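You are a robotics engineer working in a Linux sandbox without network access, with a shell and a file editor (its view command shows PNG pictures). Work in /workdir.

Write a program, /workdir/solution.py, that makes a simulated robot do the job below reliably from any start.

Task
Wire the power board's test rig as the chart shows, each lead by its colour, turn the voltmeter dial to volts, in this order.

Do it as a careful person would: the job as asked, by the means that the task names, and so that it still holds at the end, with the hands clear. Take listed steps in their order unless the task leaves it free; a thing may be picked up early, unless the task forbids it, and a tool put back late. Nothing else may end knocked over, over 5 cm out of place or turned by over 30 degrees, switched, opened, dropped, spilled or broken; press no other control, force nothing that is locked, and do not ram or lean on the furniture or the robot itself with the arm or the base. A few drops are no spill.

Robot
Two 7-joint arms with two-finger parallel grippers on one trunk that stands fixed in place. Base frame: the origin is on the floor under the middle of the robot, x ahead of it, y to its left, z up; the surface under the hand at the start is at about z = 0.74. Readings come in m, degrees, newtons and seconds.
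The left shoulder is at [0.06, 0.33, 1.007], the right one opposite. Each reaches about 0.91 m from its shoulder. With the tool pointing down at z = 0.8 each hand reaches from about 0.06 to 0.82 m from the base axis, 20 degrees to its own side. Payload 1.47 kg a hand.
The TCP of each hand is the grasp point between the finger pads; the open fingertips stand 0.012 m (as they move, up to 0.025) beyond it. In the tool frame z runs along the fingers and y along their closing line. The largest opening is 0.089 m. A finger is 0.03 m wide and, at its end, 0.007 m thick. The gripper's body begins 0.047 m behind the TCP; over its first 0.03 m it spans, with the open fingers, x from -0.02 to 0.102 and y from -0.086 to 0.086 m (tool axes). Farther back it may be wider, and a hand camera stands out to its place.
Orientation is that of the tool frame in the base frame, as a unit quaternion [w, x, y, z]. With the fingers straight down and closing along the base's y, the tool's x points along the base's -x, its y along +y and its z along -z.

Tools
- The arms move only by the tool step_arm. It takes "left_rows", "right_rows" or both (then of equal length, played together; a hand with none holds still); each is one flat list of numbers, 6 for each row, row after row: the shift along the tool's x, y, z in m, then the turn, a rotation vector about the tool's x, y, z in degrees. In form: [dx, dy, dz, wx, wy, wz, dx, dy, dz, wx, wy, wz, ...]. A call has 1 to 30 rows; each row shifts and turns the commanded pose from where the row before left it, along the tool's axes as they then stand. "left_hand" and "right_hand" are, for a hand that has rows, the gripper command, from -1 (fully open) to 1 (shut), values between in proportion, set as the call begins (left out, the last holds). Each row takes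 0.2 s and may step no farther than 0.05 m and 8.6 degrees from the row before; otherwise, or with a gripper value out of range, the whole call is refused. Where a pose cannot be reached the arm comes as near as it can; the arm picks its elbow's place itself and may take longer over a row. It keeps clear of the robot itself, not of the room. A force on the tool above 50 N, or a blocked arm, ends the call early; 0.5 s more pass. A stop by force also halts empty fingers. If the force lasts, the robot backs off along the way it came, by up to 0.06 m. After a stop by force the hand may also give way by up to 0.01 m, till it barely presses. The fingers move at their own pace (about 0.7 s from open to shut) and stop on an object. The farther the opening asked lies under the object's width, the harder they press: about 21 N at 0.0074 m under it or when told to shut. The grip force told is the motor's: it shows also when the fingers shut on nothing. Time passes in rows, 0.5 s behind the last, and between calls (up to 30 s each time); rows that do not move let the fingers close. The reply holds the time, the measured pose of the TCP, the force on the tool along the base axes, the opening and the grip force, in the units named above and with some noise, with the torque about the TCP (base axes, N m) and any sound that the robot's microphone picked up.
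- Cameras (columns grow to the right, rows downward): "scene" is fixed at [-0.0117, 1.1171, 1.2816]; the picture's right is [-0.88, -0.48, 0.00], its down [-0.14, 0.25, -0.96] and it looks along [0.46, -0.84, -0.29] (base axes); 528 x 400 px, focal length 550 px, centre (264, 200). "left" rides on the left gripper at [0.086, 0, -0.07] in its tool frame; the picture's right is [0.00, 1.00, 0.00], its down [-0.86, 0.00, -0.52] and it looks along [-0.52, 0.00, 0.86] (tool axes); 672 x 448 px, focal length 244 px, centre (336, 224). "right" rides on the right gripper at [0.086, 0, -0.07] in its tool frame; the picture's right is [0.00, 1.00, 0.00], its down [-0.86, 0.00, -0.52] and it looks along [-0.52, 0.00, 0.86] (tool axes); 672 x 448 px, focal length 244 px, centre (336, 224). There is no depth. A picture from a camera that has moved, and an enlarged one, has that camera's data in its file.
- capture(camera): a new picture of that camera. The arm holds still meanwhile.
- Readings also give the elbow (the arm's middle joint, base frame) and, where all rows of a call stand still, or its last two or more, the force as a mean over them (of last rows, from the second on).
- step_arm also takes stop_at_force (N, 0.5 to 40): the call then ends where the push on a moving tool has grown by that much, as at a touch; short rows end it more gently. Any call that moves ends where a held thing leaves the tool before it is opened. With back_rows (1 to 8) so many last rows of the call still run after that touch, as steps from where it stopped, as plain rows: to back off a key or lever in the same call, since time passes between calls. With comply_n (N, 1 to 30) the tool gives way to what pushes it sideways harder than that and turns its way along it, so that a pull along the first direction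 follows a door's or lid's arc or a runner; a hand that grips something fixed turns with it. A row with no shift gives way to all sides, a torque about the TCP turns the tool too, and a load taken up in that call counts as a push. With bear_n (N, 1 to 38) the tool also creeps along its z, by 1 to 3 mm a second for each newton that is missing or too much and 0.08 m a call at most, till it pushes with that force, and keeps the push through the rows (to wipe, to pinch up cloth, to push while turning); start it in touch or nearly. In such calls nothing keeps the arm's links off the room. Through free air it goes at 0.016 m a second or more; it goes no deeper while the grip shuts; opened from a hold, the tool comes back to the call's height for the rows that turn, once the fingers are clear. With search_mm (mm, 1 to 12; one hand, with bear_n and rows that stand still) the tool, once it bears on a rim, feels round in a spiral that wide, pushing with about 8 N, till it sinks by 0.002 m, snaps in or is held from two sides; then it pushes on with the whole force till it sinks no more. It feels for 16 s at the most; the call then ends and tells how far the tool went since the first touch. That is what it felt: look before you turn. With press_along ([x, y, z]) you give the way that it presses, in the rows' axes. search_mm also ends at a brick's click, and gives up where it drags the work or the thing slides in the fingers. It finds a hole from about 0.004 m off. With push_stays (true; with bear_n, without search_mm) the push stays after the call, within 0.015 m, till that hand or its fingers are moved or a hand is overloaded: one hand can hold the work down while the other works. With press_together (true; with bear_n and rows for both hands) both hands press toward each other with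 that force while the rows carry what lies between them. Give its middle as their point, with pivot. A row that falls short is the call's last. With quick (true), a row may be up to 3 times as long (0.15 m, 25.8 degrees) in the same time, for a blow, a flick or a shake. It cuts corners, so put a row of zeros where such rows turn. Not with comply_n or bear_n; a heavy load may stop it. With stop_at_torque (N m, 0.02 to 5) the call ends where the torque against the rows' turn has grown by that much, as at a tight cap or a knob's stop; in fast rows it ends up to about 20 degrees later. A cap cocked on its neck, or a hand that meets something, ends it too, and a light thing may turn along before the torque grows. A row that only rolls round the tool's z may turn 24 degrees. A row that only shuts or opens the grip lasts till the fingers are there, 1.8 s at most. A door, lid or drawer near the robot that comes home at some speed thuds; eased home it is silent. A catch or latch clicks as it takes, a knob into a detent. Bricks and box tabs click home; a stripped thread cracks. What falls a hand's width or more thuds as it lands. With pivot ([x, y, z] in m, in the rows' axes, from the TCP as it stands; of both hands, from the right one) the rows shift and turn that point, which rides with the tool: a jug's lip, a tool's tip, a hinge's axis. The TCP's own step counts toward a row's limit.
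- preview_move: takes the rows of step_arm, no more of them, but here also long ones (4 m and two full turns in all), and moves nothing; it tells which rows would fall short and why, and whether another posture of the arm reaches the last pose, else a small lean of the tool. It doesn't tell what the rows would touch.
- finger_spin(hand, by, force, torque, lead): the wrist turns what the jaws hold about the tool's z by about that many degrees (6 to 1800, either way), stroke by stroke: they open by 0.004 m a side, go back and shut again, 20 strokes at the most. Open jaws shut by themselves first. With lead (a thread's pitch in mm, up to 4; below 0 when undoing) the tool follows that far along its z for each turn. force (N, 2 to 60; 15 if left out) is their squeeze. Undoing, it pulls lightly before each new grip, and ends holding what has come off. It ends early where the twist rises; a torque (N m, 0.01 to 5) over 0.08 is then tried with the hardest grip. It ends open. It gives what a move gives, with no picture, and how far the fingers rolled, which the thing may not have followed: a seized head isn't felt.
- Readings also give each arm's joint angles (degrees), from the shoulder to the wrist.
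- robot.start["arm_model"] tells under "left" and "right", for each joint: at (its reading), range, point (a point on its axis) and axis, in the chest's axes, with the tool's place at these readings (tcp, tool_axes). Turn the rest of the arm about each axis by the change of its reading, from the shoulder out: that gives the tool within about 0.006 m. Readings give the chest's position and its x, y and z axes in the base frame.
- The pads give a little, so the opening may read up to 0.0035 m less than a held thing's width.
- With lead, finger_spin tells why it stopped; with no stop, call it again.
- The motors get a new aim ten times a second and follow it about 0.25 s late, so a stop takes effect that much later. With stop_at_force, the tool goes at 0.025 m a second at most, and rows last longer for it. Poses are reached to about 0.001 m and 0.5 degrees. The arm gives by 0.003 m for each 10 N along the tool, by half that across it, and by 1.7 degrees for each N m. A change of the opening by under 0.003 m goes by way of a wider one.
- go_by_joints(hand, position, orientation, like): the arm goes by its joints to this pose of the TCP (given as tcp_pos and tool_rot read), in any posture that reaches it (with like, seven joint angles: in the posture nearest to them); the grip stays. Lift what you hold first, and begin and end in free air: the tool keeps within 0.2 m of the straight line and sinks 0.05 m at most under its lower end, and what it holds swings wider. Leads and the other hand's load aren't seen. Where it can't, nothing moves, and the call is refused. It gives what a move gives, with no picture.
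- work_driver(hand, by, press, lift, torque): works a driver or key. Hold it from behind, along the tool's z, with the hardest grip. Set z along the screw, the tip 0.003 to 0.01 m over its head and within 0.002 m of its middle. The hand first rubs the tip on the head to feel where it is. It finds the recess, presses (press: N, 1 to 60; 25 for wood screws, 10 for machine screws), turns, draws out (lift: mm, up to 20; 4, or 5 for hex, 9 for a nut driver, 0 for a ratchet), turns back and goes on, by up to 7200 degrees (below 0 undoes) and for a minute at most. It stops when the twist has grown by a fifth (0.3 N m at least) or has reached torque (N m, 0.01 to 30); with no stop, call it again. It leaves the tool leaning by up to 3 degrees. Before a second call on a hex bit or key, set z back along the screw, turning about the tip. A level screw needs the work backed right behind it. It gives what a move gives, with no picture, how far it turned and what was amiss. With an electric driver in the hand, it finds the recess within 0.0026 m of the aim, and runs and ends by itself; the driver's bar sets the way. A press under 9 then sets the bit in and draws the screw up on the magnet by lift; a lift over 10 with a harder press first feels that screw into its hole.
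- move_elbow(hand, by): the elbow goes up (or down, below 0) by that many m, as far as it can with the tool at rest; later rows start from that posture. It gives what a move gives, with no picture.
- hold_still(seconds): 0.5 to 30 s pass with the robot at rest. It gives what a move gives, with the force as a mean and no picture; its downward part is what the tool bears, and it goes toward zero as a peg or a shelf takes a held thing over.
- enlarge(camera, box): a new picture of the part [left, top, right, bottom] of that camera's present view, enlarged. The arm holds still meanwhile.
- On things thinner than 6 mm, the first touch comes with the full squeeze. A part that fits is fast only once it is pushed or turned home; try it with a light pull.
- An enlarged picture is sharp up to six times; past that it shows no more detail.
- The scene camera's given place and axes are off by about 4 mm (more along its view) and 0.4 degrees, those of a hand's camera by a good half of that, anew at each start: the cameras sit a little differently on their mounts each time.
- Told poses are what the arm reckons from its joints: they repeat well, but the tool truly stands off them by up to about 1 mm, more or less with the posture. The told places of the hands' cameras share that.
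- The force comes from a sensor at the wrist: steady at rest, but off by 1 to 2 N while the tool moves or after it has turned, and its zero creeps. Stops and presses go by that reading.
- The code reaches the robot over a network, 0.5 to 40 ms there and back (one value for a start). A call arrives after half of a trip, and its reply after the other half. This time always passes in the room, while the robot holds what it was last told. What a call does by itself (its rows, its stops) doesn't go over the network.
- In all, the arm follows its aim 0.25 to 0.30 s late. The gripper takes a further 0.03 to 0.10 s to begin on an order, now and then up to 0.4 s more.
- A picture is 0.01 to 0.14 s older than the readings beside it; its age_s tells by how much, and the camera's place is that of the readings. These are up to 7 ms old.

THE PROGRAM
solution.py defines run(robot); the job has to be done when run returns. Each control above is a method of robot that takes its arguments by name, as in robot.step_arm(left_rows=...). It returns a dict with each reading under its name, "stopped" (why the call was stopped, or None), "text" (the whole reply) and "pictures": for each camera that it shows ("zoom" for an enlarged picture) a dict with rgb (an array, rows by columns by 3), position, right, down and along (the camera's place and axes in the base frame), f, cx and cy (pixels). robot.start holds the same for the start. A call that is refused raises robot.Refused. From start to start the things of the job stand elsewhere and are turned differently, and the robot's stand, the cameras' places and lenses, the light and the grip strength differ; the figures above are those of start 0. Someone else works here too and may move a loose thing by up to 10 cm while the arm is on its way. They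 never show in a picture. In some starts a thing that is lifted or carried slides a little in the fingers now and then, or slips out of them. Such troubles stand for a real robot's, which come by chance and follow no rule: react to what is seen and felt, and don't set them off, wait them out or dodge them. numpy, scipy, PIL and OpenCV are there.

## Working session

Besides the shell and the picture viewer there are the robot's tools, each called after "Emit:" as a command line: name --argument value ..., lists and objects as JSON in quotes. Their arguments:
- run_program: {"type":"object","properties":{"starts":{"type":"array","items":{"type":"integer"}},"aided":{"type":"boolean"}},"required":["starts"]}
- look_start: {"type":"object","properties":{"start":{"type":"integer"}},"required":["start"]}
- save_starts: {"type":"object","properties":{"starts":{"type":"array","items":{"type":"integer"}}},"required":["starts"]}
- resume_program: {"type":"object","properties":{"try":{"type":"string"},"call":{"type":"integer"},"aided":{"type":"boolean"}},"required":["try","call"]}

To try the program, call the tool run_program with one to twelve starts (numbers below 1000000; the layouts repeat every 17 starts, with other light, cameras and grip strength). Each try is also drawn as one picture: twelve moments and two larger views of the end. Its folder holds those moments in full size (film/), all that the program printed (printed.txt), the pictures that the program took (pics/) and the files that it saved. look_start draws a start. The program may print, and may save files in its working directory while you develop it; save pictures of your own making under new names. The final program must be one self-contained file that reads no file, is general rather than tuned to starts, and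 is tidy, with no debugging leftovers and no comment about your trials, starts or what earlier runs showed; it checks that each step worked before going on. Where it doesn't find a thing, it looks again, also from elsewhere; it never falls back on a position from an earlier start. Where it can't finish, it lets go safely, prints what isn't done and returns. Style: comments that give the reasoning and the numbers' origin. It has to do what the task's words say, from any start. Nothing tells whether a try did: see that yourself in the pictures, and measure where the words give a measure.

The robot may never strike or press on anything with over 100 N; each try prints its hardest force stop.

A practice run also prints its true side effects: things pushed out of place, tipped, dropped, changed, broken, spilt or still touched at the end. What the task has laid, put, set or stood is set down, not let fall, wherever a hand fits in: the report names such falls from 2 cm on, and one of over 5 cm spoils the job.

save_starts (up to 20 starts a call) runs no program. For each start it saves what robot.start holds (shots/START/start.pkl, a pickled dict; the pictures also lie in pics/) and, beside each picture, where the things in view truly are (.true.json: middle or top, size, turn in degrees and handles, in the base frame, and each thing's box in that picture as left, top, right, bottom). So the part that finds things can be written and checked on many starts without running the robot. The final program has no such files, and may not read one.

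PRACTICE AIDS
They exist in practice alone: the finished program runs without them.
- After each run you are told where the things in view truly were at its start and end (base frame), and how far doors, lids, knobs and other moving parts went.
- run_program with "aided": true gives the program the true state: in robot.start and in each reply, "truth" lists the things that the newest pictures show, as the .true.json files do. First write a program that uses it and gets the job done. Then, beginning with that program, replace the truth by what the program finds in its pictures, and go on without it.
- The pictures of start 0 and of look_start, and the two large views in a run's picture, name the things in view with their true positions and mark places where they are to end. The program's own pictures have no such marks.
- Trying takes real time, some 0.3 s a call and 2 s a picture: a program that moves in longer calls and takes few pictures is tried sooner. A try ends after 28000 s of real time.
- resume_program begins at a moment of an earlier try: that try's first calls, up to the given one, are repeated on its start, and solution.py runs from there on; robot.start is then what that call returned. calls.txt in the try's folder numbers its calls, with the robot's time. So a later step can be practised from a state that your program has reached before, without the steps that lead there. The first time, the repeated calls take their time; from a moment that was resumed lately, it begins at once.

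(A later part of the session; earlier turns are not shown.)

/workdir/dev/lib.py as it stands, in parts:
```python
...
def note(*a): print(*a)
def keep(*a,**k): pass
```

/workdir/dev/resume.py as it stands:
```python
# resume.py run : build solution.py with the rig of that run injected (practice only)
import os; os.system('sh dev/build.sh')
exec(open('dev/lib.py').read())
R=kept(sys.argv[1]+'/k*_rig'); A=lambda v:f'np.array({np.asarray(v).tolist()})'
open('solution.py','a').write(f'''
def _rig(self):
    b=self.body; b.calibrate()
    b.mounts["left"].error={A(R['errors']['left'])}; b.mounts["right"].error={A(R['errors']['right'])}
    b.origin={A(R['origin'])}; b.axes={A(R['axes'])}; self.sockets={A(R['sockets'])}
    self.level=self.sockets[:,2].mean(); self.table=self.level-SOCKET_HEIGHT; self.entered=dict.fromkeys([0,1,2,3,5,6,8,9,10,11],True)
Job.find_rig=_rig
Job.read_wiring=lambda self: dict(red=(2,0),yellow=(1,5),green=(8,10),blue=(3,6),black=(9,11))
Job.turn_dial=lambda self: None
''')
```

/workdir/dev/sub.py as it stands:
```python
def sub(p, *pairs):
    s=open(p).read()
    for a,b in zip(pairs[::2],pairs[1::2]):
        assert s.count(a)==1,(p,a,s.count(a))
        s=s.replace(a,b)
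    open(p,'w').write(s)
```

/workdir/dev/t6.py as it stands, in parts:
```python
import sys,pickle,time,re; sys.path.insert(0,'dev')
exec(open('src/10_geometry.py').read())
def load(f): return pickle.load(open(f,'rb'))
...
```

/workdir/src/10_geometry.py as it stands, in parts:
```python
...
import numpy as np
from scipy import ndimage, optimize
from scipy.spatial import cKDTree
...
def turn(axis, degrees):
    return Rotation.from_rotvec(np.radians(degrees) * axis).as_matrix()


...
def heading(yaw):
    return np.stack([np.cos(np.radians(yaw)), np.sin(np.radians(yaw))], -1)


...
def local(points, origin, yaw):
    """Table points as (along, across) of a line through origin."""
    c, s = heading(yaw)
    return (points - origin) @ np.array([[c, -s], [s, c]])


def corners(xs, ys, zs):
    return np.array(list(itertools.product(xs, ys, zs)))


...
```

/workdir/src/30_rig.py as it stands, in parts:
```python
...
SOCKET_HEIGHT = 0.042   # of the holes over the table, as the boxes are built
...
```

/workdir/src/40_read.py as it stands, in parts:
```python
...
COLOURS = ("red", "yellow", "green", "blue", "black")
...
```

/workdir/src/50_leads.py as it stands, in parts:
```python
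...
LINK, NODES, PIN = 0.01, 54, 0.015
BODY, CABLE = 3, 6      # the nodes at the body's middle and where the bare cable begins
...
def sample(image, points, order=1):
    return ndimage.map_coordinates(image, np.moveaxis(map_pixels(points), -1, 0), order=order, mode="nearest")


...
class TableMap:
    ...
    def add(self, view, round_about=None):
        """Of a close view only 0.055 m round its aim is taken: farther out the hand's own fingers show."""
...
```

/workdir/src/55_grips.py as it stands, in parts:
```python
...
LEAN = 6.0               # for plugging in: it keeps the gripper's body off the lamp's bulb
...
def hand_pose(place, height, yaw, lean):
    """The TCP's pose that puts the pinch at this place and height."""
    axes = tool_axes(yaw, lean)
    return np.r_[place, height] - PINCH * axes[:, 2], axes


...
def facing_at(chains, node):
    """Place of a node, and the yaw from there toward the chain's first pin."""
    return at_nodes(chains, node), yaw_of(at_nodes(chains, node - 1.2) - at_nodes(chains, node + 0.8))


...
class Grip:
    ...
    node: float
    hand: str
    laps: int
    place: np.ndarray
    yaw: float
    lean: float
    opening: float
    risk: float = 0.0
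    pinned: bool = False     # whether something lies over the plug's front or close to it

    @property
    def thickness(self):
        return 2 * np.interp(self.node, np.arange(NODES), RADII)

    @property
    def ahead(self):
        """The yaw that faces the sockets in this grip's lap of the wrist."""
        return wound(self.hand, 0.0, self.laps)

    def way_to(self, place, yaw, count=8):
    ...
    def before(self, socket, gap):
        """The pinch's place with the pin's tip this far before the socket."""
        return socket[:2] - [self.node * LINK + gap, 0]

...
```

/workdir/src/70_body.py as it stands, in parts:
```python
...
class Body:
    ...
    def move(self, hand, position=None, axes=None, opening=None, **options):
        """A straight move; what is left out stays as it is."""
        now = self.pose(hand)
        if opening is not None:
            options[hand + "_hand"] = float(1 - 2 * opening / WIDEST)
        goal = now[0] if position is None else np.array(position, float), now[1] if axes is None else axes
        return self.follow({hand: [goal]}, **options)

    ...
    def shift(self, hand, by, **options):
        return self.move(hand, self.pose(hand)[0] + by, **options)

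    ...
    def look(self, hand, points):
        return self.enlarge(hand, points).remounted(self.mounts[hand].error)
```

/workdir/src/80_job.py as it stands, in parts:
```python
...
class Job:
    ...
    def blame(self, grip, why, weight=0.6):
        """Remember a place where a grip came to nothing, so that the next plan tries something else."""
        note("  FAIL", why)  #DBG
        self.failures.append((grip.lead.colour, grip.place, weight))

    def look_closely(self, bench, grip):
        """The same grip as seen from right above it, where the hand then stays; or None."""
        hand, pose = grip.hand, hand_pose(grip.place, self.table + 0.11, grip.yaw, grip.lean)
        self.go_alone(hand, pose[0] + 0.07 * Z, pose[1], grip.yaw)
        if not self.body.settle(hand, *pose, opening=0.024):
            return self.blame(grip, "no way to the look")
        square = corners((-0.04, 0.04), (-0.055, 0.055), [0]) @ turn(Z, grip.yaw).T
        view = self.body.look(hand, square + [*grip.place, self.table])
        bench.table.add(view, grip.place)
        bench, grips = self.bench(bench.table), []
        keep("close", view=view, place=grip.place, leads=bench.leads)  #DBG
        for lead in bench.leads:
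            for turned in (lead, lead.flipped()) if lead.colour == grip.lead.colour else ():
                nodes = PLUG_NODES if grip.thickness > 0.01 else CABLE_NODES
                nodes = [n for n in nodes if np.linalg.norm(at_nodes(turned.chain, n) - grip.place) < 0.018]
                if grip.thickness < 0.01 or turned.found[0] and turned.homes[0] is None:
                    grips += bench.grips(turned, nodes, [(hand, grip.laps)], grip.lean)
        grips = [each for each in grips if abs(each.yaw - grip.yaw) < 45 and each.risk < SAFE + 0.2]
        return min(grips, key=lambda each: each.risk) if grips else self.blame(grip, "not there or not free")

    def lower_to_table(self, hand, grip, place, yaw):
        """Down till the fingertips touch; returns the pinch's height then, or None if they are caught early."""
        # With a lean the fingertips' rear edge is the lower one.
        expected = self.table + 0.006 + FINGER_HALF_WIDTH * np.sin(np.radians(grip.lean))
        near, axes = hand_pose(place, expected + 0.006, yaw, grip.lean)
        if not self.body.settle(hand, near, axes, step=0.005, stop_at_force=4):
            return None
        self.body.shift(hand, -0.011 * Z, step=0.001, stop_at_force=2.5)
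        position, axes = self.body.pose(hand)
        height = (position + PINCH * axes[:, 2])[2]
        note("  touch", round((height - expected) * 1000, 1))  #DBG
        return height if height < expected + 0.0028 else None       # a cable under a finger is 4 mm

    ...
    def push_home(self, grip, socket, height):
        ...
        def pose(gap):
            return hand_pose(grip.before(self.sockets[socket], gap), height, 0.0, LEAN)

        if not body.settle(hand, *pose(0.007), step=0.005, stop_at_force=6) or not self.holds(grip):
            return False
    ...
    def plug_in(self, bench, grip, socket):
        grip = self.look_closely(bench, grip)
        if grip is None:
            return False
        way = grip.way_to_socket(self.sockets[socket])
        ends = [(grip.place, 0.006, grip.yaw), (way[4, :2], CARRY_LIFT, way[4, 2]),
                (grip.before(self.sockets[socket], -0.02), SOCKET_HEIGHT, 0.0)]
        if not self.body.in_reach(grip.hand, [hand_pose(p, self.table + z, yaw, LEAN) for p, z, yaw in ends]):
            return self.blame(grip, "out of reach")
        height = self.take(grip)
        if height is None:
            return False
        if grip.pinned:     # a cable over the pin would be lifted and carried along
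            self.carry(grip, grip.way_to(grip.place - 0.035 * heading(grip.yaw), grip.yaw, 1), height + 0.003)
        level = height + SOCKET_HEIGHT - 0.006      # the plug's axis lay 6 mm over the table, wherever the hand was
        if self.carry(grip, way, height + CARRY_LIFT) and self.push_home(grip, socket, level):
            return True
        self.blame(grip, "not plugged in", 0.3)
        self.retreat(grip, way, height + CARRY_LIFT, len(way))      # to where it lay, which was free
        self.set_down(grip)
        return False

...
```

View /tmp/a.png

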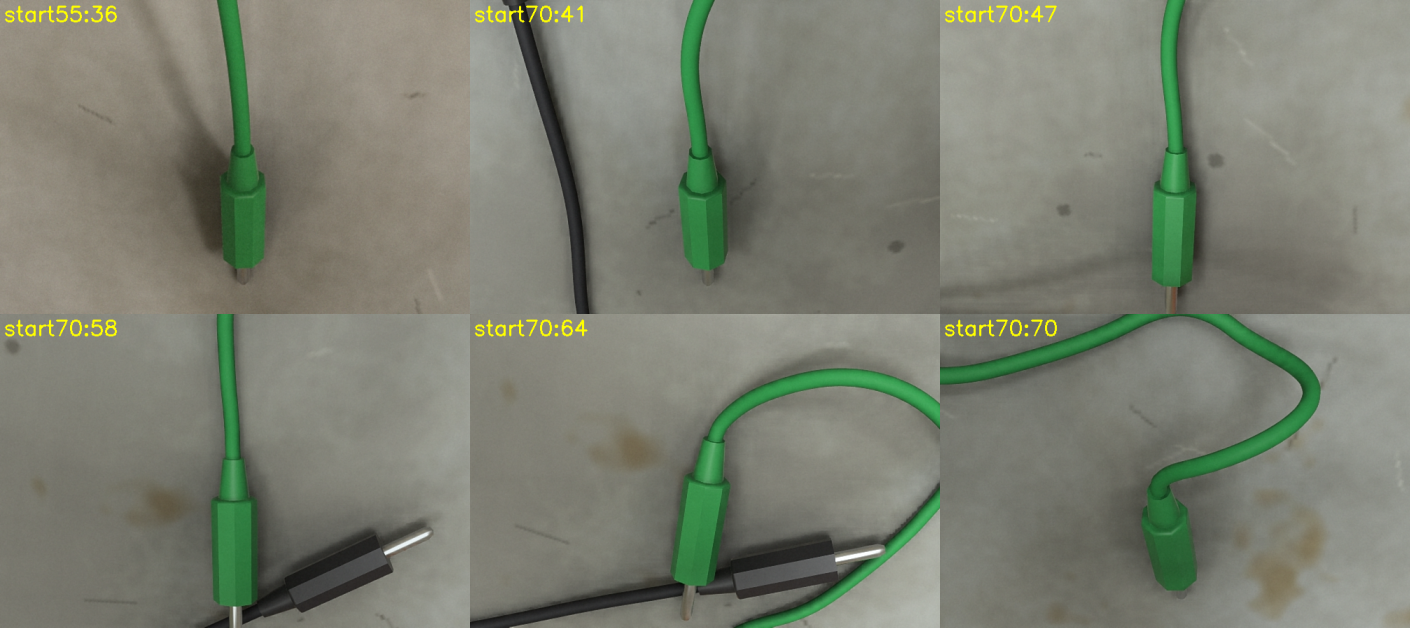

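```bash
cd /workdir && export OMP_NUM_THREADS=1 && cat > /tmp/ed.py <<'E'
exec(open('dev/sub.py').read())
open('src/50_leads.py','a').write('''

def measure_pitch(table, lead):
    """How far the lead's first plug lies nose down and how high its body's middle is, or None if that is unsure.

    The table's last two views stand side by side, so the higher a part is, the farther apart it shows in them."""
    middle, yaw = facing_at(lead.chain, BODY)
    along, across = np.arange(-0.02, 0.0111, 0.001), np.arange(-0.016, 0.0161, 0.0005)      # sleeve and body
    spots = middle + along[:, None, None] * heading(yaw) + across[:, None] * heading(yaw + 90)
    own = np.array([sample(np.float32(labels == COLOURS.index(lead.colour)), spots) for labels in table.layers[-2:]])
    widths, centres = own.sum(2) * 0.0005, own @ across / (own.sum(2) + 1e-9)
    slants = np.array([(local(view.position[:2], middle, yaw)[1] - centre) / (view.position[2] - table.level)
                       for view, centre in zip(table.views[-2:], centres)])
    clear = (widths.min(0) > 0.005) & (widths.max(0) < 0.015) & (np.ptp(widths, axis=0) < 0.003)
    if clear.sum() < 22 or np.ptp(slants, axis=0).min() < 0.2:
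        return None
    heights = table.level - table.height + (centres[1] - centres[0]) / (slants[0] - slants[1])
    slope, height = stats.siegelslopes(heights[clear], along[clear])
    note("  fit", clear.sum(), np.round(np.median(np.abs(heights - height - slope * along)[clear]) * 1000, 2))  #DBG
    return -np.degrees(np.arctan(slope)), height
''')
sub('src/10_geometry.py','import ndimage, optimize','import ndimage, optimize, stats')
sub('src/55_grips.py','''    pinned: bool = False     # whether something lies over the plug's front or close to it
''','''    pinned: bool = False     # whether something lies over the plug's front or close to it
    pitch: float = 0.0       # how far the plug lies nose down
    axis: float = 0.006      # the height of its axis at the grip
''')
sub('src/80_job.py',
'''        square = corners((-0.04, 0.04), (-0.055, 0.055), [0]) @ turn(Z, grip.yaw).T
        view = self.body.look(hand, square + [*grip.place, self.table])
        bench.table.add(view, grip.place)
        bench, grips = self.bench(bench.table), []
        keep("close", view=view, place=grip.place, leads=bench.leads)  #DBG
''','''        self.add_close_view(bench, grip)
        bench, grips = self.bench(bench.table), []
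        keep("close", view=bench.table.views[-1], place=grip.place, leads=bench.leads)  #DBG
''',
'''    def look_closely(self, bench, grip):
''','''    def add_close_view(self, bench, grip):
        square = corners((-0.04, 0.04), (-0.055, 0.055), [0]) @ turn(Z, grip.yaw).T
        bench.table.add(self.body.look(grip.hand, square + [*grip.place, self.table]), grip.place)

    def look_closely(self, bench, grip):
''',
'''    def lower_to_table(''','''    def look_aslant(self, bench, grip):
        """After the close look, one from beside it: the grip with its plug's pitch, or None if that is too steep.

        An arched cable may hold a plug's tail up. The sockets forgive 6 degrees; the hand can lean by 25 more
        before its camera comes down among the leads."""
        pose, aside = self.body.pose(grip.hand), heading(grip.yaw + 90)
        self.body.shift(grip.hand, np.r_[aside * np.copysign(0.08, -aside[0]), 0], still=1)     # away from the boxes
        self.add_close_view(bench, grip)
        self.body.move(grip.hand, *pose)
        pitch, height = measure_pitch(bench.table, grip.lead) or (0.0, 0.0)
        keep("aslant", views=bench.table.views[-2:], lead=grip.lead, table=self.table, place=grip.place); note("  PITCH", grip.lead.colour, round(pitch, 1), round(height * 1000, 1))  #DBG
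        if pitch > 25:
            return self.blame(grip, "stands on its pin")
        if pitch < 6:
            return grip
        back = 0.0002 * pitch       # its pin is so much nearer than it seemed from behind
        axis = height + ((grip.node - BODY) * LINK + back / 2) * np.tan(np.radians(pitch))
        return replace(grip, place=grip.place - back * heading(grip.yaw), pitch=pitch, axis=axis)

    def lower_to_table(''',
'''            return hand_pose(grip.before(self.sockets[socket], gap), height, 0.0, LEAN)

        if not body.settle''','''            return hand_pose(grip.before(self.sockets[socket], gap), height, 0.0, LEAN + grip.pitch)

        if not body.settle''',
'''        grip = self.look_closely(bench, grip)
        if grip is None:
            return False
        way = grip.way_to_socket''','''        grip = self.look_closely(bench, grip)
        grip = grip and self.look_aslant(bench, grip)
        if grip is None:
            return False
        way = grip.way_to_socket''',
'''        level = height + SOCKET_HEIGHT - 0.006      # the plug's axis lay 6 mm over the table, wherever the hand was
''','''        level = self.level - (self.table + grip.axis - height) * np.cos(np.radians(grip.pitch))
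''')
E
python /tmp/ed.py; grep -n -B8 "^WIRE green 10 left \[-0.21 " runs/027_start55/log.txt | cut -c1-60; grep -n -B8 "^WIRE green 8 right \[-0.167" runs/021_start70/log.txt | cut -c1-60; python dev/resume.py 027_start55
```

```text
307-  587.1 l [-226.3   -9.7   40.7] yaw 29 F[-0.2, 0.0, 0.0
308-  589.3 l [-226.2   -9.2   81. ] yaw 29 F[-0.2, -0.2, 0.
309-  598.7 l [-227.2   -9.9  301.6] yaw 29 F[0.4, -0.1, -0.
310-  600.8 l [-191.   210.9  390.2] yaw 0 F[0.6, 0.7, -0.2]
311-  600.8 r [-190.2 -209.4  390.9] yaw -0 F[-0.1, 0.0, 0.2
312-keep k034_survey
313-SURVEY {'red': [2, 0], 'yellow': [1, 5], 'green': [8], '
314-  plan [('green', 10, 0.04, 0.36), ('black', 9, 0.05, 0.
315:WIRE green 10 left [-0.21   0.016] 63 0.04
368-  724.7 r [-170.1 -228.4   42.3] yaw -153 F[-0.4, -0.4, 
369-  726.9 r [-169.6 -228.4   82.4] yaw -153 F[-0.3, 0.2, 0
370-  736.2 r [-168.7 -228.2  301.8] yaw -153 F[0.1, 0.3, -0
371-  741.0 l [-170.1  299.7  390.8] yaw 0 F[-0.2, 0.2, -0.1
372-  741.0 r [-169.9 -299.7  390. ] yaw -0 F[0.3, -1.8, 0.0
373-keep k039_survey
374-SURVEY {'red': [2, 0], 'yellow': [1, 5], 'green': [10], 
375-  plan [('green', 8, 0.32, 0.49), ('black', 9, 0.05, 0.5
376:WIRE green 8 right [-0.167 -0.234] -106 0.32
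1902 solution.py
```

```bash
cd /workdir && ls && ls src dev runs && wc -l src/*.py && grep -n "600\.\|601\." runs/027_start55/calls.txt | head
```

```text
dev
old
pics
runs
shots
solution.py
src
start0
dev:
base.py
build.sh
cal7.pkl
close.py
e1.py
e2.py
e3.py
exp.py
exp1.py
fit.py
fseq.py
geo.py
lay.py
lib.py
mont.py
ok.py
one.py
resume.py
seq.py
short.sed
sub.py
sum.py
t1.py
t10.py
t11.py
t12.py
t13.py
t14.py
t15.py
t16.py
t17.py
t18.py
t19.py
t2.py
t20.py
t21.py
t22.py
t23.py
t24.py
t25.py
t26.py
t27.py
t28.py
t29.py
t3.py
t30.py
t4.py
t5.py
t6.py
t7.py
t8.py
t9.py

runs:
002_start0
003_start0
004_start0
005_start10
006_start1
006_start16
006_start5
007_start0
007_start10
007_start11
007_start13
007_start15
007_start2
007_start3
007_start5
007_start6
007_start8
008_start0
008_start8
009_start1
009_start10
009_start11
009_start12
009_start14
009_start15
009_start16
009_start3
009_start4
009_start7
009_start8
009_start9
010_start1
010_start12
010_start16
011_start0
012_start17
012_start19
012_start20
012_start21
012_start22
012_start23
012_start24
012_start25
013_start0
014_start22
015_start22
016_start26
016_start27
016_start28
016_start29
016_start30
016_start31
016_start32
016_start33
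017_start9
018_start28
018_start33
018_start34
018_start35
019_start36
019_start37
019_start38
019_start39
019_start40
019_start41
019_start42
019_start43
019_start44
019_start45
019_start46
019_start47
020_start48
020_start49
020_start50
020_start51
020_start52
020_start53
020_start54
020_start55
020_start56
020_start57
020_start58
020_start59
021_start55
021_start62
021_start64
021_start70
021_start72
022_start55
023_start70
024_start55
025_start70
026_start70
027_start28
027_start38
027_start55
027_start70
027_start87
027_start89
028_start55

src:
00_head.py
05_debug.py
10_geometry.py
20_calibrate.py
30_rig.py
40_read.py
45_dial.py
50_leads.py
55_grips.py
60_plan.py
70_body.py
80_job.py
    13 src/00_head.py
    21 src/05_debug.py
   113 src/10_geometry.py
    51 src/20_calibrate.py
    82 src/30_rig.py
   122 src/40_read.py
    62 src/45_dial.py
   311 src/50_leads.py
   148 src/55_grips.py
   308 src/60_plan.py
   159 src/70_body.py
   512 src/80_job.py
  1902 total
251:251 600.8 s step_arm
252:252 600.9 s enlarge
253:253 600.9 s enlarge
```

```bash
cd /workdir && cat src/00_head.py && cat dev/resume.py && cat dev/build.sh
```

```text
"""Wire the power board's test rig as its chart shows, then turn the voltmeter's dial to VOLTS.

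1. The hand cameras find how they sit on their mounts, measure the row of sockets and read the boxes' print.
2. The chart is read: each coloured bar names its two sockets in the words of that print.
3. Plug after plug, from a new look each time: trace the leads, choose the plug that leaves the others most
   free, look at it closely, grip it and push it in till it snaps. A plug that is covered or out of reach
   is first freed by shifting a lead, and leads that are linked like rings are drawn apart. One that doesn't
   snap is taken out and put in anew. When all show in their sockets, each is pressed home once more.
4. The dial is turned by its bar and looked at again, and a last look checks the wiring.

Lengths are in m, angles in degrees and forces in N. The sizes of the things and of the gripper were
measured in the cameras' pictures, the sockets' forces with the wrist's sensor. No place is assumed.
"""
# resume.py run : build solution.py with the rig of that run injected (practice only)
import os; os.system('sh dev/build.sh')
exec(open('dev/lib.py').read())
R=kept(sys.argv[1]+'/k*_rig'); A=lambda v:f'np.array({np.asarray(v).tolist()})'
open('solution.py','a').write(f'''
def _rig(self):
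    b=self.body; b.calibrate()
    b.mounts["left"].error={A(R['errors']['left'])}; b.mounts["right"].error={A(R['errors']['right'])}
    b.origin={A(R['origin'])}; b.axes={A(R['axes'])}; self.sockets={A(R['sockets'])}
    self.level=self.sockets[:,2].mean(); self.table=self.level-SOCKET_HEIGHT; self.entered=dict.fromkeys([0,1,2,3,5,6,8,9,10,11],True)
Job.find_rig=_rig
Job.read_wiring=lambda self: dict(red=(2,0),yellow=(1,5),green=(8,10),blue=(3,6),black=(9,11))
Job.turn_dial=lambda self: None
''')
#!/bin/bash
cd /workdir
if [ "$1" = final ]; then cat src/*.py | grep -v '#DBG' > solution.py; else cat src/*.py > solution.py; fi
python -c "compile(open('solution.py').read(),'s','exec')" && wc -l solution.py
```

```bash
cd /workdir && cat src/50_leads.py src/55_grips.py
```

```text
# ---------------------------------------------------------------- the leads on the table
# A lead is a chain of nodes from pin tip to pin tip: 15 mm of pin, 30 of body (12 mm thick) and
# 10 of sleeve at each end, and 0.42 m of 4 mm cable between.

LINK, NODES, PIN = 0.01, 54, 0.015
BODY, CABLE = 3, 6      # the nodes at the body's middle and where the bare cable begins
PLUG_RADII = [0.002, 0.004, 0.006, 0.006, 0.006, 0.004]
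RADII = np.array(PLUG_RADII + [0.002] * (NODES - 2 * CABLE) + PLUG_RADII[::-1])
STRIDE = 0.005          # of tracing
BARE, UNSEEN = -1, -2   # labels of the map beside the indices of COLOURS
MAP_CORNER, MAP_PIXEL, MAP_SIZE = np.array([0.0, 0.65]), 0.001, (1300, 480)
MAP_PLACES = MAP_CORNER - np.moveaxis(np.indices(MAP_SIZE[::-1]), 0, -1) * MAP_PIXEL


def map_pixels(points):
    """(row, column) of table points."""
    return (MAP_CORNER - points) / MAP_PIXEL


def sample(image, points, order=1):
    return ndimage.map_coordinates(image, np.moveaxis(map_pixels(points), -1, 0), order=order, mode="nearest")


def resampled(line, count):
    run = np.r_[0, np.cumsum(np.linalg.norm(np.diff(line, axis=0), axis=1))]
    return np.column_stack([np.interp(np.linspace(0, run[-1], count), run, axis) for axis in line.T])


def at_nodes(values, nodes):
    """Values along a chain (last but one axis), also between its nodes."""
    whole = np.clip(np.floor(nodes).astype(int), 0, NODES - 2)
    part = np.asarray(nodes - whole)[..., None]
    return values[..., whole, :] * (1 - part) + values[..., whole + 1, :] * part


def meets(points, others, within=0.007):
    """Which of these points lie on the others; along two lines that cross, they are never 7 mm apart."""
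    return cKDTree(others[:, :2]).query(points, distance_upper_bound=within)[0] < within


class TableMap:
    """The table from above: its edges, and for each view which lead shows at each pixel."""

    def __init__(self, views, height):
        self.height, self.level = height, height + 0.004      # between a cable's middle and a plug's
        self.near, self.right, self.left = self.find_edges(views)
        self.views, self.greys, self.layers = [], [], []
        for view in views:
            self.add(view)

    def flatten(self, view):
        return view.flatten(np.r_[MAP_CORNER, self.level], -Y * MAP_PIXEL, -X * MAP_PIXEL, MAP_SIZE)

    def beyond_edges(self, points):
        """How far points are beyond the near, the right and the left edge."""
        return np.stack([self.near - points[..., 0], self.right - points[..., 1], points[..., 1] - self.left], -1)

    def inside(self, points, margin):
        return (self.beyond_edges(points).max(-1) < -margin) & (points[..., 0] < -0.003)

    def find_edges(self, views):
        """The table ends where its colour, taken from before the sockets, gives out."""
        middle = np.abs(MAP_PLACES - [-0.14, 0.0]) < [0.11, 0.3]
        alike, seen = np.zeros((2, *MAP_SIZE[::-1]), bool)
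        for flat, covered in map(self.flatten, views):
            ratio = (flat + 1) / np.median(flat[covered & middle.all(-1)], 0)
            light = ratio.mean(2)
            alike |= covered & (np.ptp(ratio, axis=2) < 0.3 * light) & (light > 0.6) & (light < 1.6)
            seen |= covered

        def last(axis, start, step):
            within = seen & middle[..., axis]
            share = (alike & within).sum(axis) / (within.sum(axis) + 1e-9)
            off = np.convolve(share[start::step] < 0.75, np.ones(15), "valid") == 15    # wider than any plug
            return start + step * (off.argmax() if off.any() else len(off))

        row, column = np.round(map_pixels(np.array([-0.2, 0.0]))).astype(int)
        right, left = (MAP_CORNER[1] - last(0, column + 300 * step, step) * MAP_PIXEL for step in (1, -1))
        return MAP_CORNER[0] - last(1, row, 1) * MAP_PIXEL, right, left

    def add(self, view, round_about=None):
        """Of a close view only 0.055 m round its aim is taken: farther out the hand's own fingers show."""
        flat, seen = self.flatten(view)
        seen &= self.inside(MAP_PLACES, 0.002)
        if round_about is not None:
            seen &= np.linalg.norm(MAP_PLACES - round_about, axis=2) < 0.055
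        if not seen.any():
            return
        grey = np.median(flat[seen], 0)
        light = np.where(seen, (flat / grey).mean(2), 1.0)
        # The table's own shading: a median over 60 mm passes over cables and plugs.
        shade = cv2.medianBlur(np.clip(light[::2, ::2] * 128, 1, 255).astype(np.uint8), 31) / np.float32(128)
        ratio = flat / (grey * cv2.resize(shade, MAP_SIZE)[..., None])
        labels = colour_of(ratio, 0.6).astype(np.int8)      # black has 0.4 of the table's brightness
        # A black plug's 6 mm top facet may shine as bright as the table; its flanks stay dark.
        disc = cv2.getStructuringElement(cv2.MORPH_ELLIPSE, (9, 9))
        dark = cv2.morphologyEx(ratio.max(2), cv2.MORPH_OPEN, disc) < 0.55
        labels[dark & (labels == BARE)] = COLOURS.index("black")
        cross = cv2.getStructuringElement(cv2.MORPH_CROSS, (3, 3))
        for index in range(len(COLOURS)):
            # Specks, scratches and the shadow along a cable are thinner than a cable.
            mine = (labels == index).astype(np.uint8)
            labels[mine > cv2.morphologyEx(mine, cv2.MORPH_OPEN, cross)] = BARE
        labels[~ndimage.binary_erosion(seen)] = UNSEEN
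        self.views.append(view)
        self.greys.append(grey)
        self.layers.append(labels)

    def shows_plug(self, colour, socket):
        """Whether a plug of this colour stands out from the socket."""
        view, grey = min(zip(self.views, self.greys), key=lambda each: abs(each[0].position[1] - socket[1]))
        pixels = view.project(socket + corners(np.arange(-0.03, -0.011, 0.003), (-0.003, 0, 0.003), [0.003]))
        seen = cv2.remap(view.rgb, pixels[None].astype(np.float32), None, cv2.INTER_LINEAR)
        return np.mean(colour_of(seen / grey, 0.75) == COLOURS.index(colour)) > 0.4


class Sheet:
    """What shows of one lead, each pixel from the view that is nearest to it.

    A raised cable shows at different places in different views and would vanish in their seam, so within
    0.13 m of the lead's wired sockets, where it is raised, the view nearest to the socket goes first."""

    def __init__(self, table, colour, wired):
        self.table, stands_for = table, MAP_PLACES.copy()
        if len(wired):
            apart = np.linalg.norm(MAP_PLACES[..., None, :] - wired[:, :2] + [0.04, 0], axis=3)
            stands_for[..., 1] = np.where(apart.min(2) < 0.13, wired[apart.argmin(2), 1], MAP_PLACES[..., 1])
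        self.eyes = np.array([view.position for view in table.views])
        # Height counts threefold, which puts a close view before all others.
        self.source = np.argmin([np.linalg.norm(stands_for - eye[:2], axis=2) + 3 * eye[2] + 9 * (labels == UNSEEN)
                                 for eye, labels in zip(self.eyes, table.layers)], 0)
        labels = np.choose(self.source, table.layers)
        self.own = labels == COLOURS.index(colour)
        # 1 on this lead, 0 on the bare table, a half where it may be hidden.
        self.evidence = cv2.GaussianBlur(np.where(self.own, 1, 0.5 * (labels != BARE)).astype(np.float32), (0, 0), 0.9)

    def at_height(self, points, heights):
        """Where things that show at these places of the map are, if they are so high over the table."""
        eyes = self.eyes[sample(self.source, points, 0)]
        share = (self.table.height + heights - self.table.level) / (eyes[:, 2] - self.table.level)
        return points + share[:, None] * (eyes[:, :2] - points)


def plug_pattern():
    """Points round a plug's body (along, across) with weights: above 0 for its colour, below for none."""
    parts = [(np.arange(-14, 15, 2), (-5, -2.5, 0, 2.5, 5), 1.0), (np.arange(-12, 13, 3), (-8.5, 8.5), -0.45),
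             ((19, 21), (-5, -3.5, 3.5, 5), -0.2), ((34, 37, 40), (-1.5, 0, 1.5), -0.15),
             ((-20, -23, -26), (-6, 6), -0.15), (np.arange(-35, -16, 3), (-1, 0, 1), 0.4)]
    points = [list(itertools.product(along, across)) for along, across, _ in parts]
    weights = np.concatenate([np.full(len(p), part[2] / len(p)) for p, part in zip(points, parts)])
    return np.vstack(points) / 1000, weights, len(points[0])


def find_plugs(sheet, wired):
    """The loose plugs beside those in the sockets wired, as (middle of the body, yaw of the pin, whether sure)."""
    own, evidence, (pattern, weights, in_body) = sheet.own.astype(np.float32), sheet.evidence.copy(), plug_pattern()
    raised = sheet.at_height(MAP_PLACES[sheet.own], SOCKET_HEIGHT)
    for socket in wired:
        own[sheet.own] *= (np.abs(raised - socket[:2]) > [0.04, 0.009]).any(1)

    def spots(poses):
        along = heading(poses[:, 2])[:, None]
        return poses[:, None, :2] + pattern[:, :1] * along + pattern[:, 1:] * along[..., ::-1] * [-1, 1]

    def best_of(poses):
        return poses[(sample(evidence, spots(poses)) @ weights).argmax()]

    plugs = []
    while len(plugs) + len(wired) < 2 and own.any():
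        thickness = cv2.GaussianBlur(own, (0, 0), 4.0)[::2, ::2]      # 0.85 on a plug, 0.4 on a cable
        thick = MAP_PLACES[::2, ::2][thickness >= min(0.5, thickness.max())][:1500]
        pose = best_of(np.array([(*point, yaw) for point in thick for yaw in range(-180, 180, 10)]))
        for shift, angle in ((0.001, 3.0), (0.0003, 1.0)):
            pose = best_of(pose + np.array(list(itertools.product(range(-3, 4), repeat=3))) * [shift, shift, angle])
        body = spots(pose[None])[0, :in_body]
        sure = sample(evidence, body).mean() > 0.72 and sample(own, body).mean() > 0.5
        # Its flanks show at the height of its axis; its front, seen from behind, at that of its top.
        axis, top = sheet.at_height(np.tile(pose[:2], (2, 1)), np.array([0.006, 0.012]))
        if sure or len(plugs) + len(wired) == 0:      # a doubtful one at least gives a place to trace the cable from
            plugs.append((axis + min(0.0, (top - axis) @ heading(pose[2])) * heading(pose[2]), wrap(pose[2]), sure))
        if not sure:
            break
        # What this plug explains is no evidence for the next, and no evidence against one that touches it.
        taken = (np.abs(local(MAP_PLACES, pose[:2], pose[2])) < [0.019, 0.0065]).all(-1)
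        own[taken], evidence[taken] = 0.0, 0.2
    return plugs


def follow_cable(gain, start, yaw, steps):
    """A beam search along a cable, stride by stride; yields the paths, their last yaws and their scores."""
    bends = np.array([-26, -16, -8, -3, 0, 3, 8, 16, 26])
    paths, yaws, scores = np.array([[start]]), np.array([yaw]), np.zeros(1)
    for step in range(steps):
        parent = np.repeat(np.arange(len(paths)), len(bends))
        yaws = (yaws[:, None] + bends).ravel()
        tips = paths[parent, -1] + STRIDE * heading(yaws)
        scores = (scores[:, None] - (bends / 60) ** 2).ravel() + sample(gain, tips)
        order = np.argsort(-scores)
        cells = np.round(np.column_stack([tips / 0.004, wrap(yaws) / 25])).astype(int) @ [10 ** 6, 10 ** 3, 1]
        best = order[np.sort(np.unique(cells[order], return_index=True)[1])[:300]]
        paths = np.concatenate([paths[parent[best]], tips[best, None]], 1)
        yaws, scores = yaws[best], scores[best]
        if step > 8:    # running along its own track explains nothing new
            scores -= 0.35 * (np.abs(paths[:, :-7] - paths[:, -1:]).max(2).min(1) < 0.003)
        yield paths, yaws, scores


def trace_cable(evidence, starts):
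    """The likeliest way of a cable from the (place, yaw) of one or both of its ends."""
    gain = np.minimum(cv2.GaussianBlur(evidence, (0, 0), 1.2), 0.85) - 0.55
    if len(starts) == 1:
        paths, _, scores = max(follow_cable(gain, *starts[0], 92), key=lambda beam: beam[2].max())
        return paths[scores.argmax()]
    # From both ends to a meeting near the middle, which also bridges a loop that hangs over the edge.
    best, best_score = None, -np.inf
    halves = (list(follow_cable(gain, *start, 46))[35:] for start in starts)
    for (a, yaws_a, scores_a), (b, yaws_b, scores_b) in zip(*halves):
        gap = np.linalg.norm(a[:, None, -1] - b[None, :, -1], axis=2)
        scores = scores_a[:, None] + scores_b - 150 * gap - (wrap(yaws_a[:, None] - yaws_b - 180) / 90) ** 2
        i, j = np.unravel_index(scores.argmax(), scores.shape)
        if scores[i, j] > best_score:
            best, best_score = np.vstack([a[i, :-1], b[j, -2::-1]]), scores[i, j]
    return best


def hanging(nodes):
    """Height over the table of the nodes that follow a plug in its socket: the cable is down after 0.11 m."""
    return 0.002 + 0.04 * (1 + np.cos(np.pi * np.clip((nodes - CABLE + 0.5) * LINK / 0.11, 0, 1))) / 2


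@dataclass
class Lead:
    colour: str
    chain: np.ndarray
    homes: tuple     # for each end the socket that it is in, or None
    found: tuple     # for each end whether its plug was made out
    shows: np.ndarray    # for each node the least evidence along its 10 mm

    def flipped(self):
        return Lead(self.colour, self.chain[::-1], self.homes[::-1], self.found[::-1], self.shows[::-1])

    def under(self, other):
        """The nodes where this lead's colour breaks off at the other one; pins and wired plugs don't count."""
        broken = (self.shows < 0.7) & (self.heights() < 0.035)      # a clear cable has 0.8, a crossed one 0.5
        return np.flatnonzero((broken & meets(self.chain, other.chain, 0.013))[2:-2]) + 2

    def heights(self):
        nodes = np.arange(NODES)
        raised = [hanging(n) for n, home in zip((nodes, nodes[::-1]), self.homes) if home is not None]
        return np.max([RADII, *raised], 0)


def run_on(cable, table):
    """A cable that was traced from one end, run on to its whole length: straight on, or out over the edge."""
    beyond = table.beyond_edges(cable[-1])
    outward = np.array([[-1, 0], [0, -1], [0, 1]])[beyond.argmax()]
    way = outward if beyond.max() > -0.025 else unit(cable[-1] - cable[-6])
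    steps = round((NODES - 1 - CABLE - BODY) * LINK / STRIDE)
    return np.vstack([cable, cable[-1] + STRIDE * np.arange(1, steps)[:, None] * way])[:steps + 1]


def find_lead(table, colour, homes, sockets):
    """The lead of this colour, of which the sockets in homes already hold plugs; or None."""
    wired = sockets[list(homes)]
    sheet = Sheet(table, colour, wired)
    own = MAP_PLACES[sheet.own]
    if len(own) < 200:      # 50 mm of cable
        return None
    ends = [(socket[:2] - [0.015, 0], 0.0, True) for socket in wired] + find_plugs(sheet, wired)
    homes = (*homes, None, None)[:2]
    shown = []      # where each end's cable shows in the map: a raised one seems nearer to the boxes
    for (middle, yaw, _), home in zip(ends, homes):
        sleeve = middle - 0.028 * heading(yaw)
        if home is not None:
            sleeve = own[np.linalg.norm(sheet.at_height(own, SOCKET_HEIGHT) - sleeve, axis=1).argmin()]
        shown.append((sleeve, yaw + 180))
    cable = trace_cable(sheet.evidence, shown)
    if len(cable) < 8:
        return None
    if len(ends) < 2:
        cable = run_on(cable, table)
        ends.append((cable[-1], yaw_of(cable[-1] - cable[-6]), False))
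        cable = cable[:-6]
    plugs = [middle + LINK * (BODY - np.arange(CABLE))[:, None] * heading(yaw) for middle, yaw, _ in ends]
    chain = np.vstack([plugs[0], resampled(cable, NODES - 2 * CABLE), plugs[1][::-1]])
    shows = sample(sheet.evidence, at_nodes(chain, np.arange(NODES)[:, None] + np.linspace(-0.5, 0.5, 11))).min(1)
    lead = Lead(colour, chain, homes, tuple(sure for *_, sure in ends), shows)
    chain[CABLE:-CABLE] = sheet.at_height(chain[CABLE:-CABLE], lead.heights()[CABLE:-CABLE])
    return lead


def measure_pitch(table, lead):
    """How far the lead's first plug lies nose down and how high its body's middle is, or None if that is unsure.

    The table's last two views stand side by side, so the higher a part is, the farther apart it shows in them."""
    middle, yaw = facing_at(lead.chain, BODY)
    along, across = np.arange(-0.02, 0.0111, 0.001), np.arange(-0.016, 0.0161, 0.0005)      # sleeve and body
    spots = middle + along[:, None, None] * heading(yaw) + across[:, None] * heading(yaw + 90)
    own = np.array([sample(np.float32(labels == COLOURS.index(lead.colour)), spots) for labels in table.layers[-2:]])
    widths, centres = own.sum(2) * 0.0005, own @ across / (own.sum(2) + 1e-9)
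    slants = np.array([(local(view.position[:2], middle, yaw)[1] - centre) / (view.position[2] - table.level)
                       for view, centre in zip(table.views[-2:], centres)])
    clear = (widths.min(0) > 0.005) & (widths.max(0) < 0.015) & (np.ptp(widths, axis=0) < 0.003)
    if clear.sum() < 22 or np.ptp(slants, axis=0).min() < 0.2:
        return None
    heights = table.level - table.height + (centres[1] - centres[0]) / (slants[0] - slants[1])
    slope, height = stats.siegelslopes(heights[clear], along[clear])
    note("  fit", clear.sum(), np.round(np.median(np.abs(heights - height - slope * along)[clear]) * 1000, 2))  #DBG
    return -np.degrees(np.arctan(slope)), height


# ---------------------------------------------------------------- where a hand can grip

PINCH = 0.019            # from the TCP to a lying plug's axis, with the fingertips on the table
FINGER_HALF_WIDTH, FINGER_THICKNESS = 0.015, 0.0087      # the latter with its pad
LEAN = 6.0               # for plugging in: it keeps the gripper's body off the lamp's bulb
REACH = 0.70             # from the shoulder to the wrist, seen from above, with the fingers down
PLUG_NODES = (BODY + 0.6, BODY + 1.2)    # fingers here don't stand out before the body
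CABLE_NODES = range(CABLE + 1, NODES - CABLE - 1)
# Corners of the hand (ahead of, beside and over the pinch): fingers, knuckles, body, block, camera.
HAND_OUTLINE = np.array([[0.015, 0.025, 0], [-0.015, 0.025, 0], [0.015, 0.063, 0.06], [-0.015, 0.063, 0.06],
                         [0.038, 0.056, 0.066], [-0.038, 0.056, 0.066], [0.06, 0.04, 0.104], [-0.11, 0.035, 0.075]])


def hand_pose(place, height, yaw, lean):
    """The TCP's pose that puts the pinch at this place and height."""
    axes = tool_axes(yaw, lean)
    return np.r_[place, height] - PINCH * axes[:, 2], axes


def farthest(yaw, lean):
    """The x up to which the pinch may go. The boxes are up to 0.1 m high; the bulb stands 0.025 m back."""
    ahead, beside, over = HAND_OUTLINE.T
    facing = heading(np.asarray(yaw)[..., None])
    out = (ahead - over * np.sin(np.radians(lean))) * facing[..., 0] + beside * np.abs(facing[..., 1])
    return (np.where(over < 0.1, -0.004, 0.018) - out).min(-1)


def wound(hand, yaw, laps=0):
    """The yaw as the wrist winds to it. Inward it goes little way, outward so far that a second lap begins."""
    return SIDE[hand] * ((SIDE[hand] * yaw + 160) % 360 - 160 + 360 * laps)


def facing_at(chains, node):
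    """Place of a node, and the yaw from there toward the chain's first pin."""
    return at_nodes(chains, node), yaw_of(at_nodes(chains, node - 1.2) - at_nodes(chains, node + 0.8))


FINE = np.arange(0, NODES - 0.9, 0.5)


def outline(lead, chains=None):
    """A lead as (x, y, radius) every 5 mm; where it hangs, its place is less sure and the fingers are thicker."""
    radii = RADII + 0.003 * (lead.heights() > 0.01)
    chains = lead.chain if chains is None else chains
    return at_nodes(np.concatenate([chains, 0 * chains[..., :1] + radii[:, None]], -1), FINE)


def gaps(place, yaw, opening, things):
    """How far each (x, y, radius) stays from the fingers and the space between them."""
    to, facing = things[..., :2] - place[..., None, :], heading(yaw)[..., None, :]
    along = np.abs((to * facing).sum(-1)) - FINGER_HALF_WIDTH
    across = np.abs((to * facing[..., ::-1] * [-1, 1]).sum(-1)) - opening / 2 - FINGER_THICKNESS
    inside = np.minimum(np.maximum(along, across), 0)
    return np.hypot(np.maximum(along, 0), np.maximum(across, 0)) + inside - things[..., 2]


def doubt(margin, spread):
    """The chance that a margin, known to about this spread, is in truth used up."""
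    return 0.5 - 0.5 * np.tanh(margin / spread)


@dataclass
class Grip:
    lead: Lead
    node: float
    hand: str
    laps: int
    place: np.ndarray
    yaw: float
    lean: float
    opening: float
    risk: float = 0.0
    pinned: bool = False     # whether something lies over the plug's front or close to it
    pitch: float = 0.0       # how far the plug lies nose down
    axis: float = 0.006      # the height of its axis at the grip

    @property
    def thickness(self):
        return 2 * np.interp(self.node, np.arange(NODES), RADII)

    @property
    def ahead(self):
        """The yaw that faces the sockets in this grip's lap of the wrist."""
        return wound(self.hand, 0.0, self.laps)

    def way_to(self, place, yaw, count=8):
        """(x, y, yaw) along a straight way that gives way to the boxes where the hand turns near them."""
        way = np.linspace([*self.place, self.yaw], [*place, yaw], count + 1)[1:]
        way[:, 0] = np.minimum(way[:, 0], farthest(way[:, 2], self.lean))
        return way

    def before(self, socket, gap):
        """The pinch's place with the pin's tip this far before the socket."""
        return socket[:2] - [self.node * LINK + gap, 0]

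    def way_to_socket(self, socket):
        """Back and along at x = -0.1, where the wired cables are well down, then up to the socket."""
        back = np.array([min(self.place[0], -0.1), self.place[1], self.yaw])
        along = replace(self, place=back[:2]).way_to([-0.1, socket[1]], self.ahead)
        return np.vstack([back, along, [*self.before(socket, 0.02), self.ahead]])


# ---------------------------------------------------------------- how a lead follows the hand

BENDING_LENGTH = 0.1     # over which the cable bends against its own friction
PLUG_FRICTION = 5.0      # of a body's node, in those of a cable's node
SET_SHARE = 0.9          # of a bend that the cable has taken on for good
AIR = 0.6                # a cable lifted by h (m) is off the table for this times the root of h


def drag(grip, ways, lift, let_go):
    """The lead's chain after the hand has gone each of these ways, and let go if so: a rod with dry friction.

    The unknowns are the links' angles and the held node's place, so the rod can't stretch. In each stage
    it moves so that friction's work and the bending energy are least together (reweighted least squares)."""
    lead, node, nodes = grip.lead, int(round(grip.node)), np.arange(NODES)
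    links = np.diff(lead.chain, axis=0)
    lengths = np.linalg.norm(links, axis=1)[:, None]
    first = np.r_[lead.chain[node], np.unwrap(np.radians(yaw_of(links)))]
    spans = np.column_stack([np.ones((NODES, 2)), (nodes[:-1] < nodes[:, None]) * 1.0 - (nodes[:-1] < node)])
    joints, rigid = np.diff(np.eye(NODES + 1)[2:], axis=0), RADII[1:-1] > 0.003
    stiffness = np.where(rigid, 300, 1) * BENDING_LENGTH ** 3 / LINK ** 2
    bending = (joints.T * stiffness) @ joints
    at_rest = (joints @ first * np.where(rigid, 1, SET_SHARE) * stiffness) @ joints
    wired = (nodes < CABLE) & (lead.homes[0] is not None) | (nodes[::-1] < CABLE) & (lead.homes[1] is not None)
    ways = np.concatenate([np.zeros((len(ways), 1, 3)), ways - [*grip.place, grip.yaw]], 1)
    ways = np.stack([ways[:, :-1] + share * np.diff(ways, axis=1) for share in (0.5, 1.0)], 2).reshape(len(ways), -1, 3)
    state, chains = np.tile(first, (len(ways), 1)), np.tile(lead.chain, (len(ways), 1, 1))
    for stage in range(ways.shape[1] + 3 * let_go):
        holding, moved = stage < ways.shape[1], ways[:, min(stage, ways.shape[1] - 1)]
        held = holding * np.r_[1e9, 1e9, 1e3 * np.isin(nodes[:-1], (node - 1, node))]
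        aim = first + np.column_stack([moved[:, :2], np.radians(moved[:, [2] * (NODES - 1)])])
        in_air = holding & (np.abs(nodes - node) * LINK < AIR * np.sqrt(lift)) | (lead.heights() > 0.007)
        friction = np.where(in_air, 0.03, np.where(RADII > 0.005, PLUG_FRICTION, 1.0))
        before, slips = np.where(wired[:, None], lead.chain, chains), np.full(chains.shape[:2], 0.005)
        for _ in range(5):
            steps = heading(np.degrees(state[:, 2:])) * lengths
            sideways = np.concatenate([np.tile(np.eye(2), (len(ways), 1, 1)), steps[..., ::-1] * [-1, 1]], 1)
            pulls = spans.T * np.where(wired, 2e5, friction / np.maximum(slips, 0.0005))[:, None]
            slope = (pulls @ (chains - before) * sideways).sum(2) + state @ bending - at_rest + held * (state - aim)
            curvature = pulls @ spans * (sideways @ np.swapaxes(sideways, 1, 2)) + bending + np.diag(held)
            change = np.linalg.solve(curvature, slope[..., None])[..., 0]
            state = state - change / np.maximum(np.abs(change).max(1, keepdims=True) / 0.6, 1)
            chains = state[:, None, :2] + spans[:, 2:] @ (heading(np.degrees(state[:, 2:])) * lengths)
            slips = np.linalg.norm(chains - before, axis=2)
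    return chains
```

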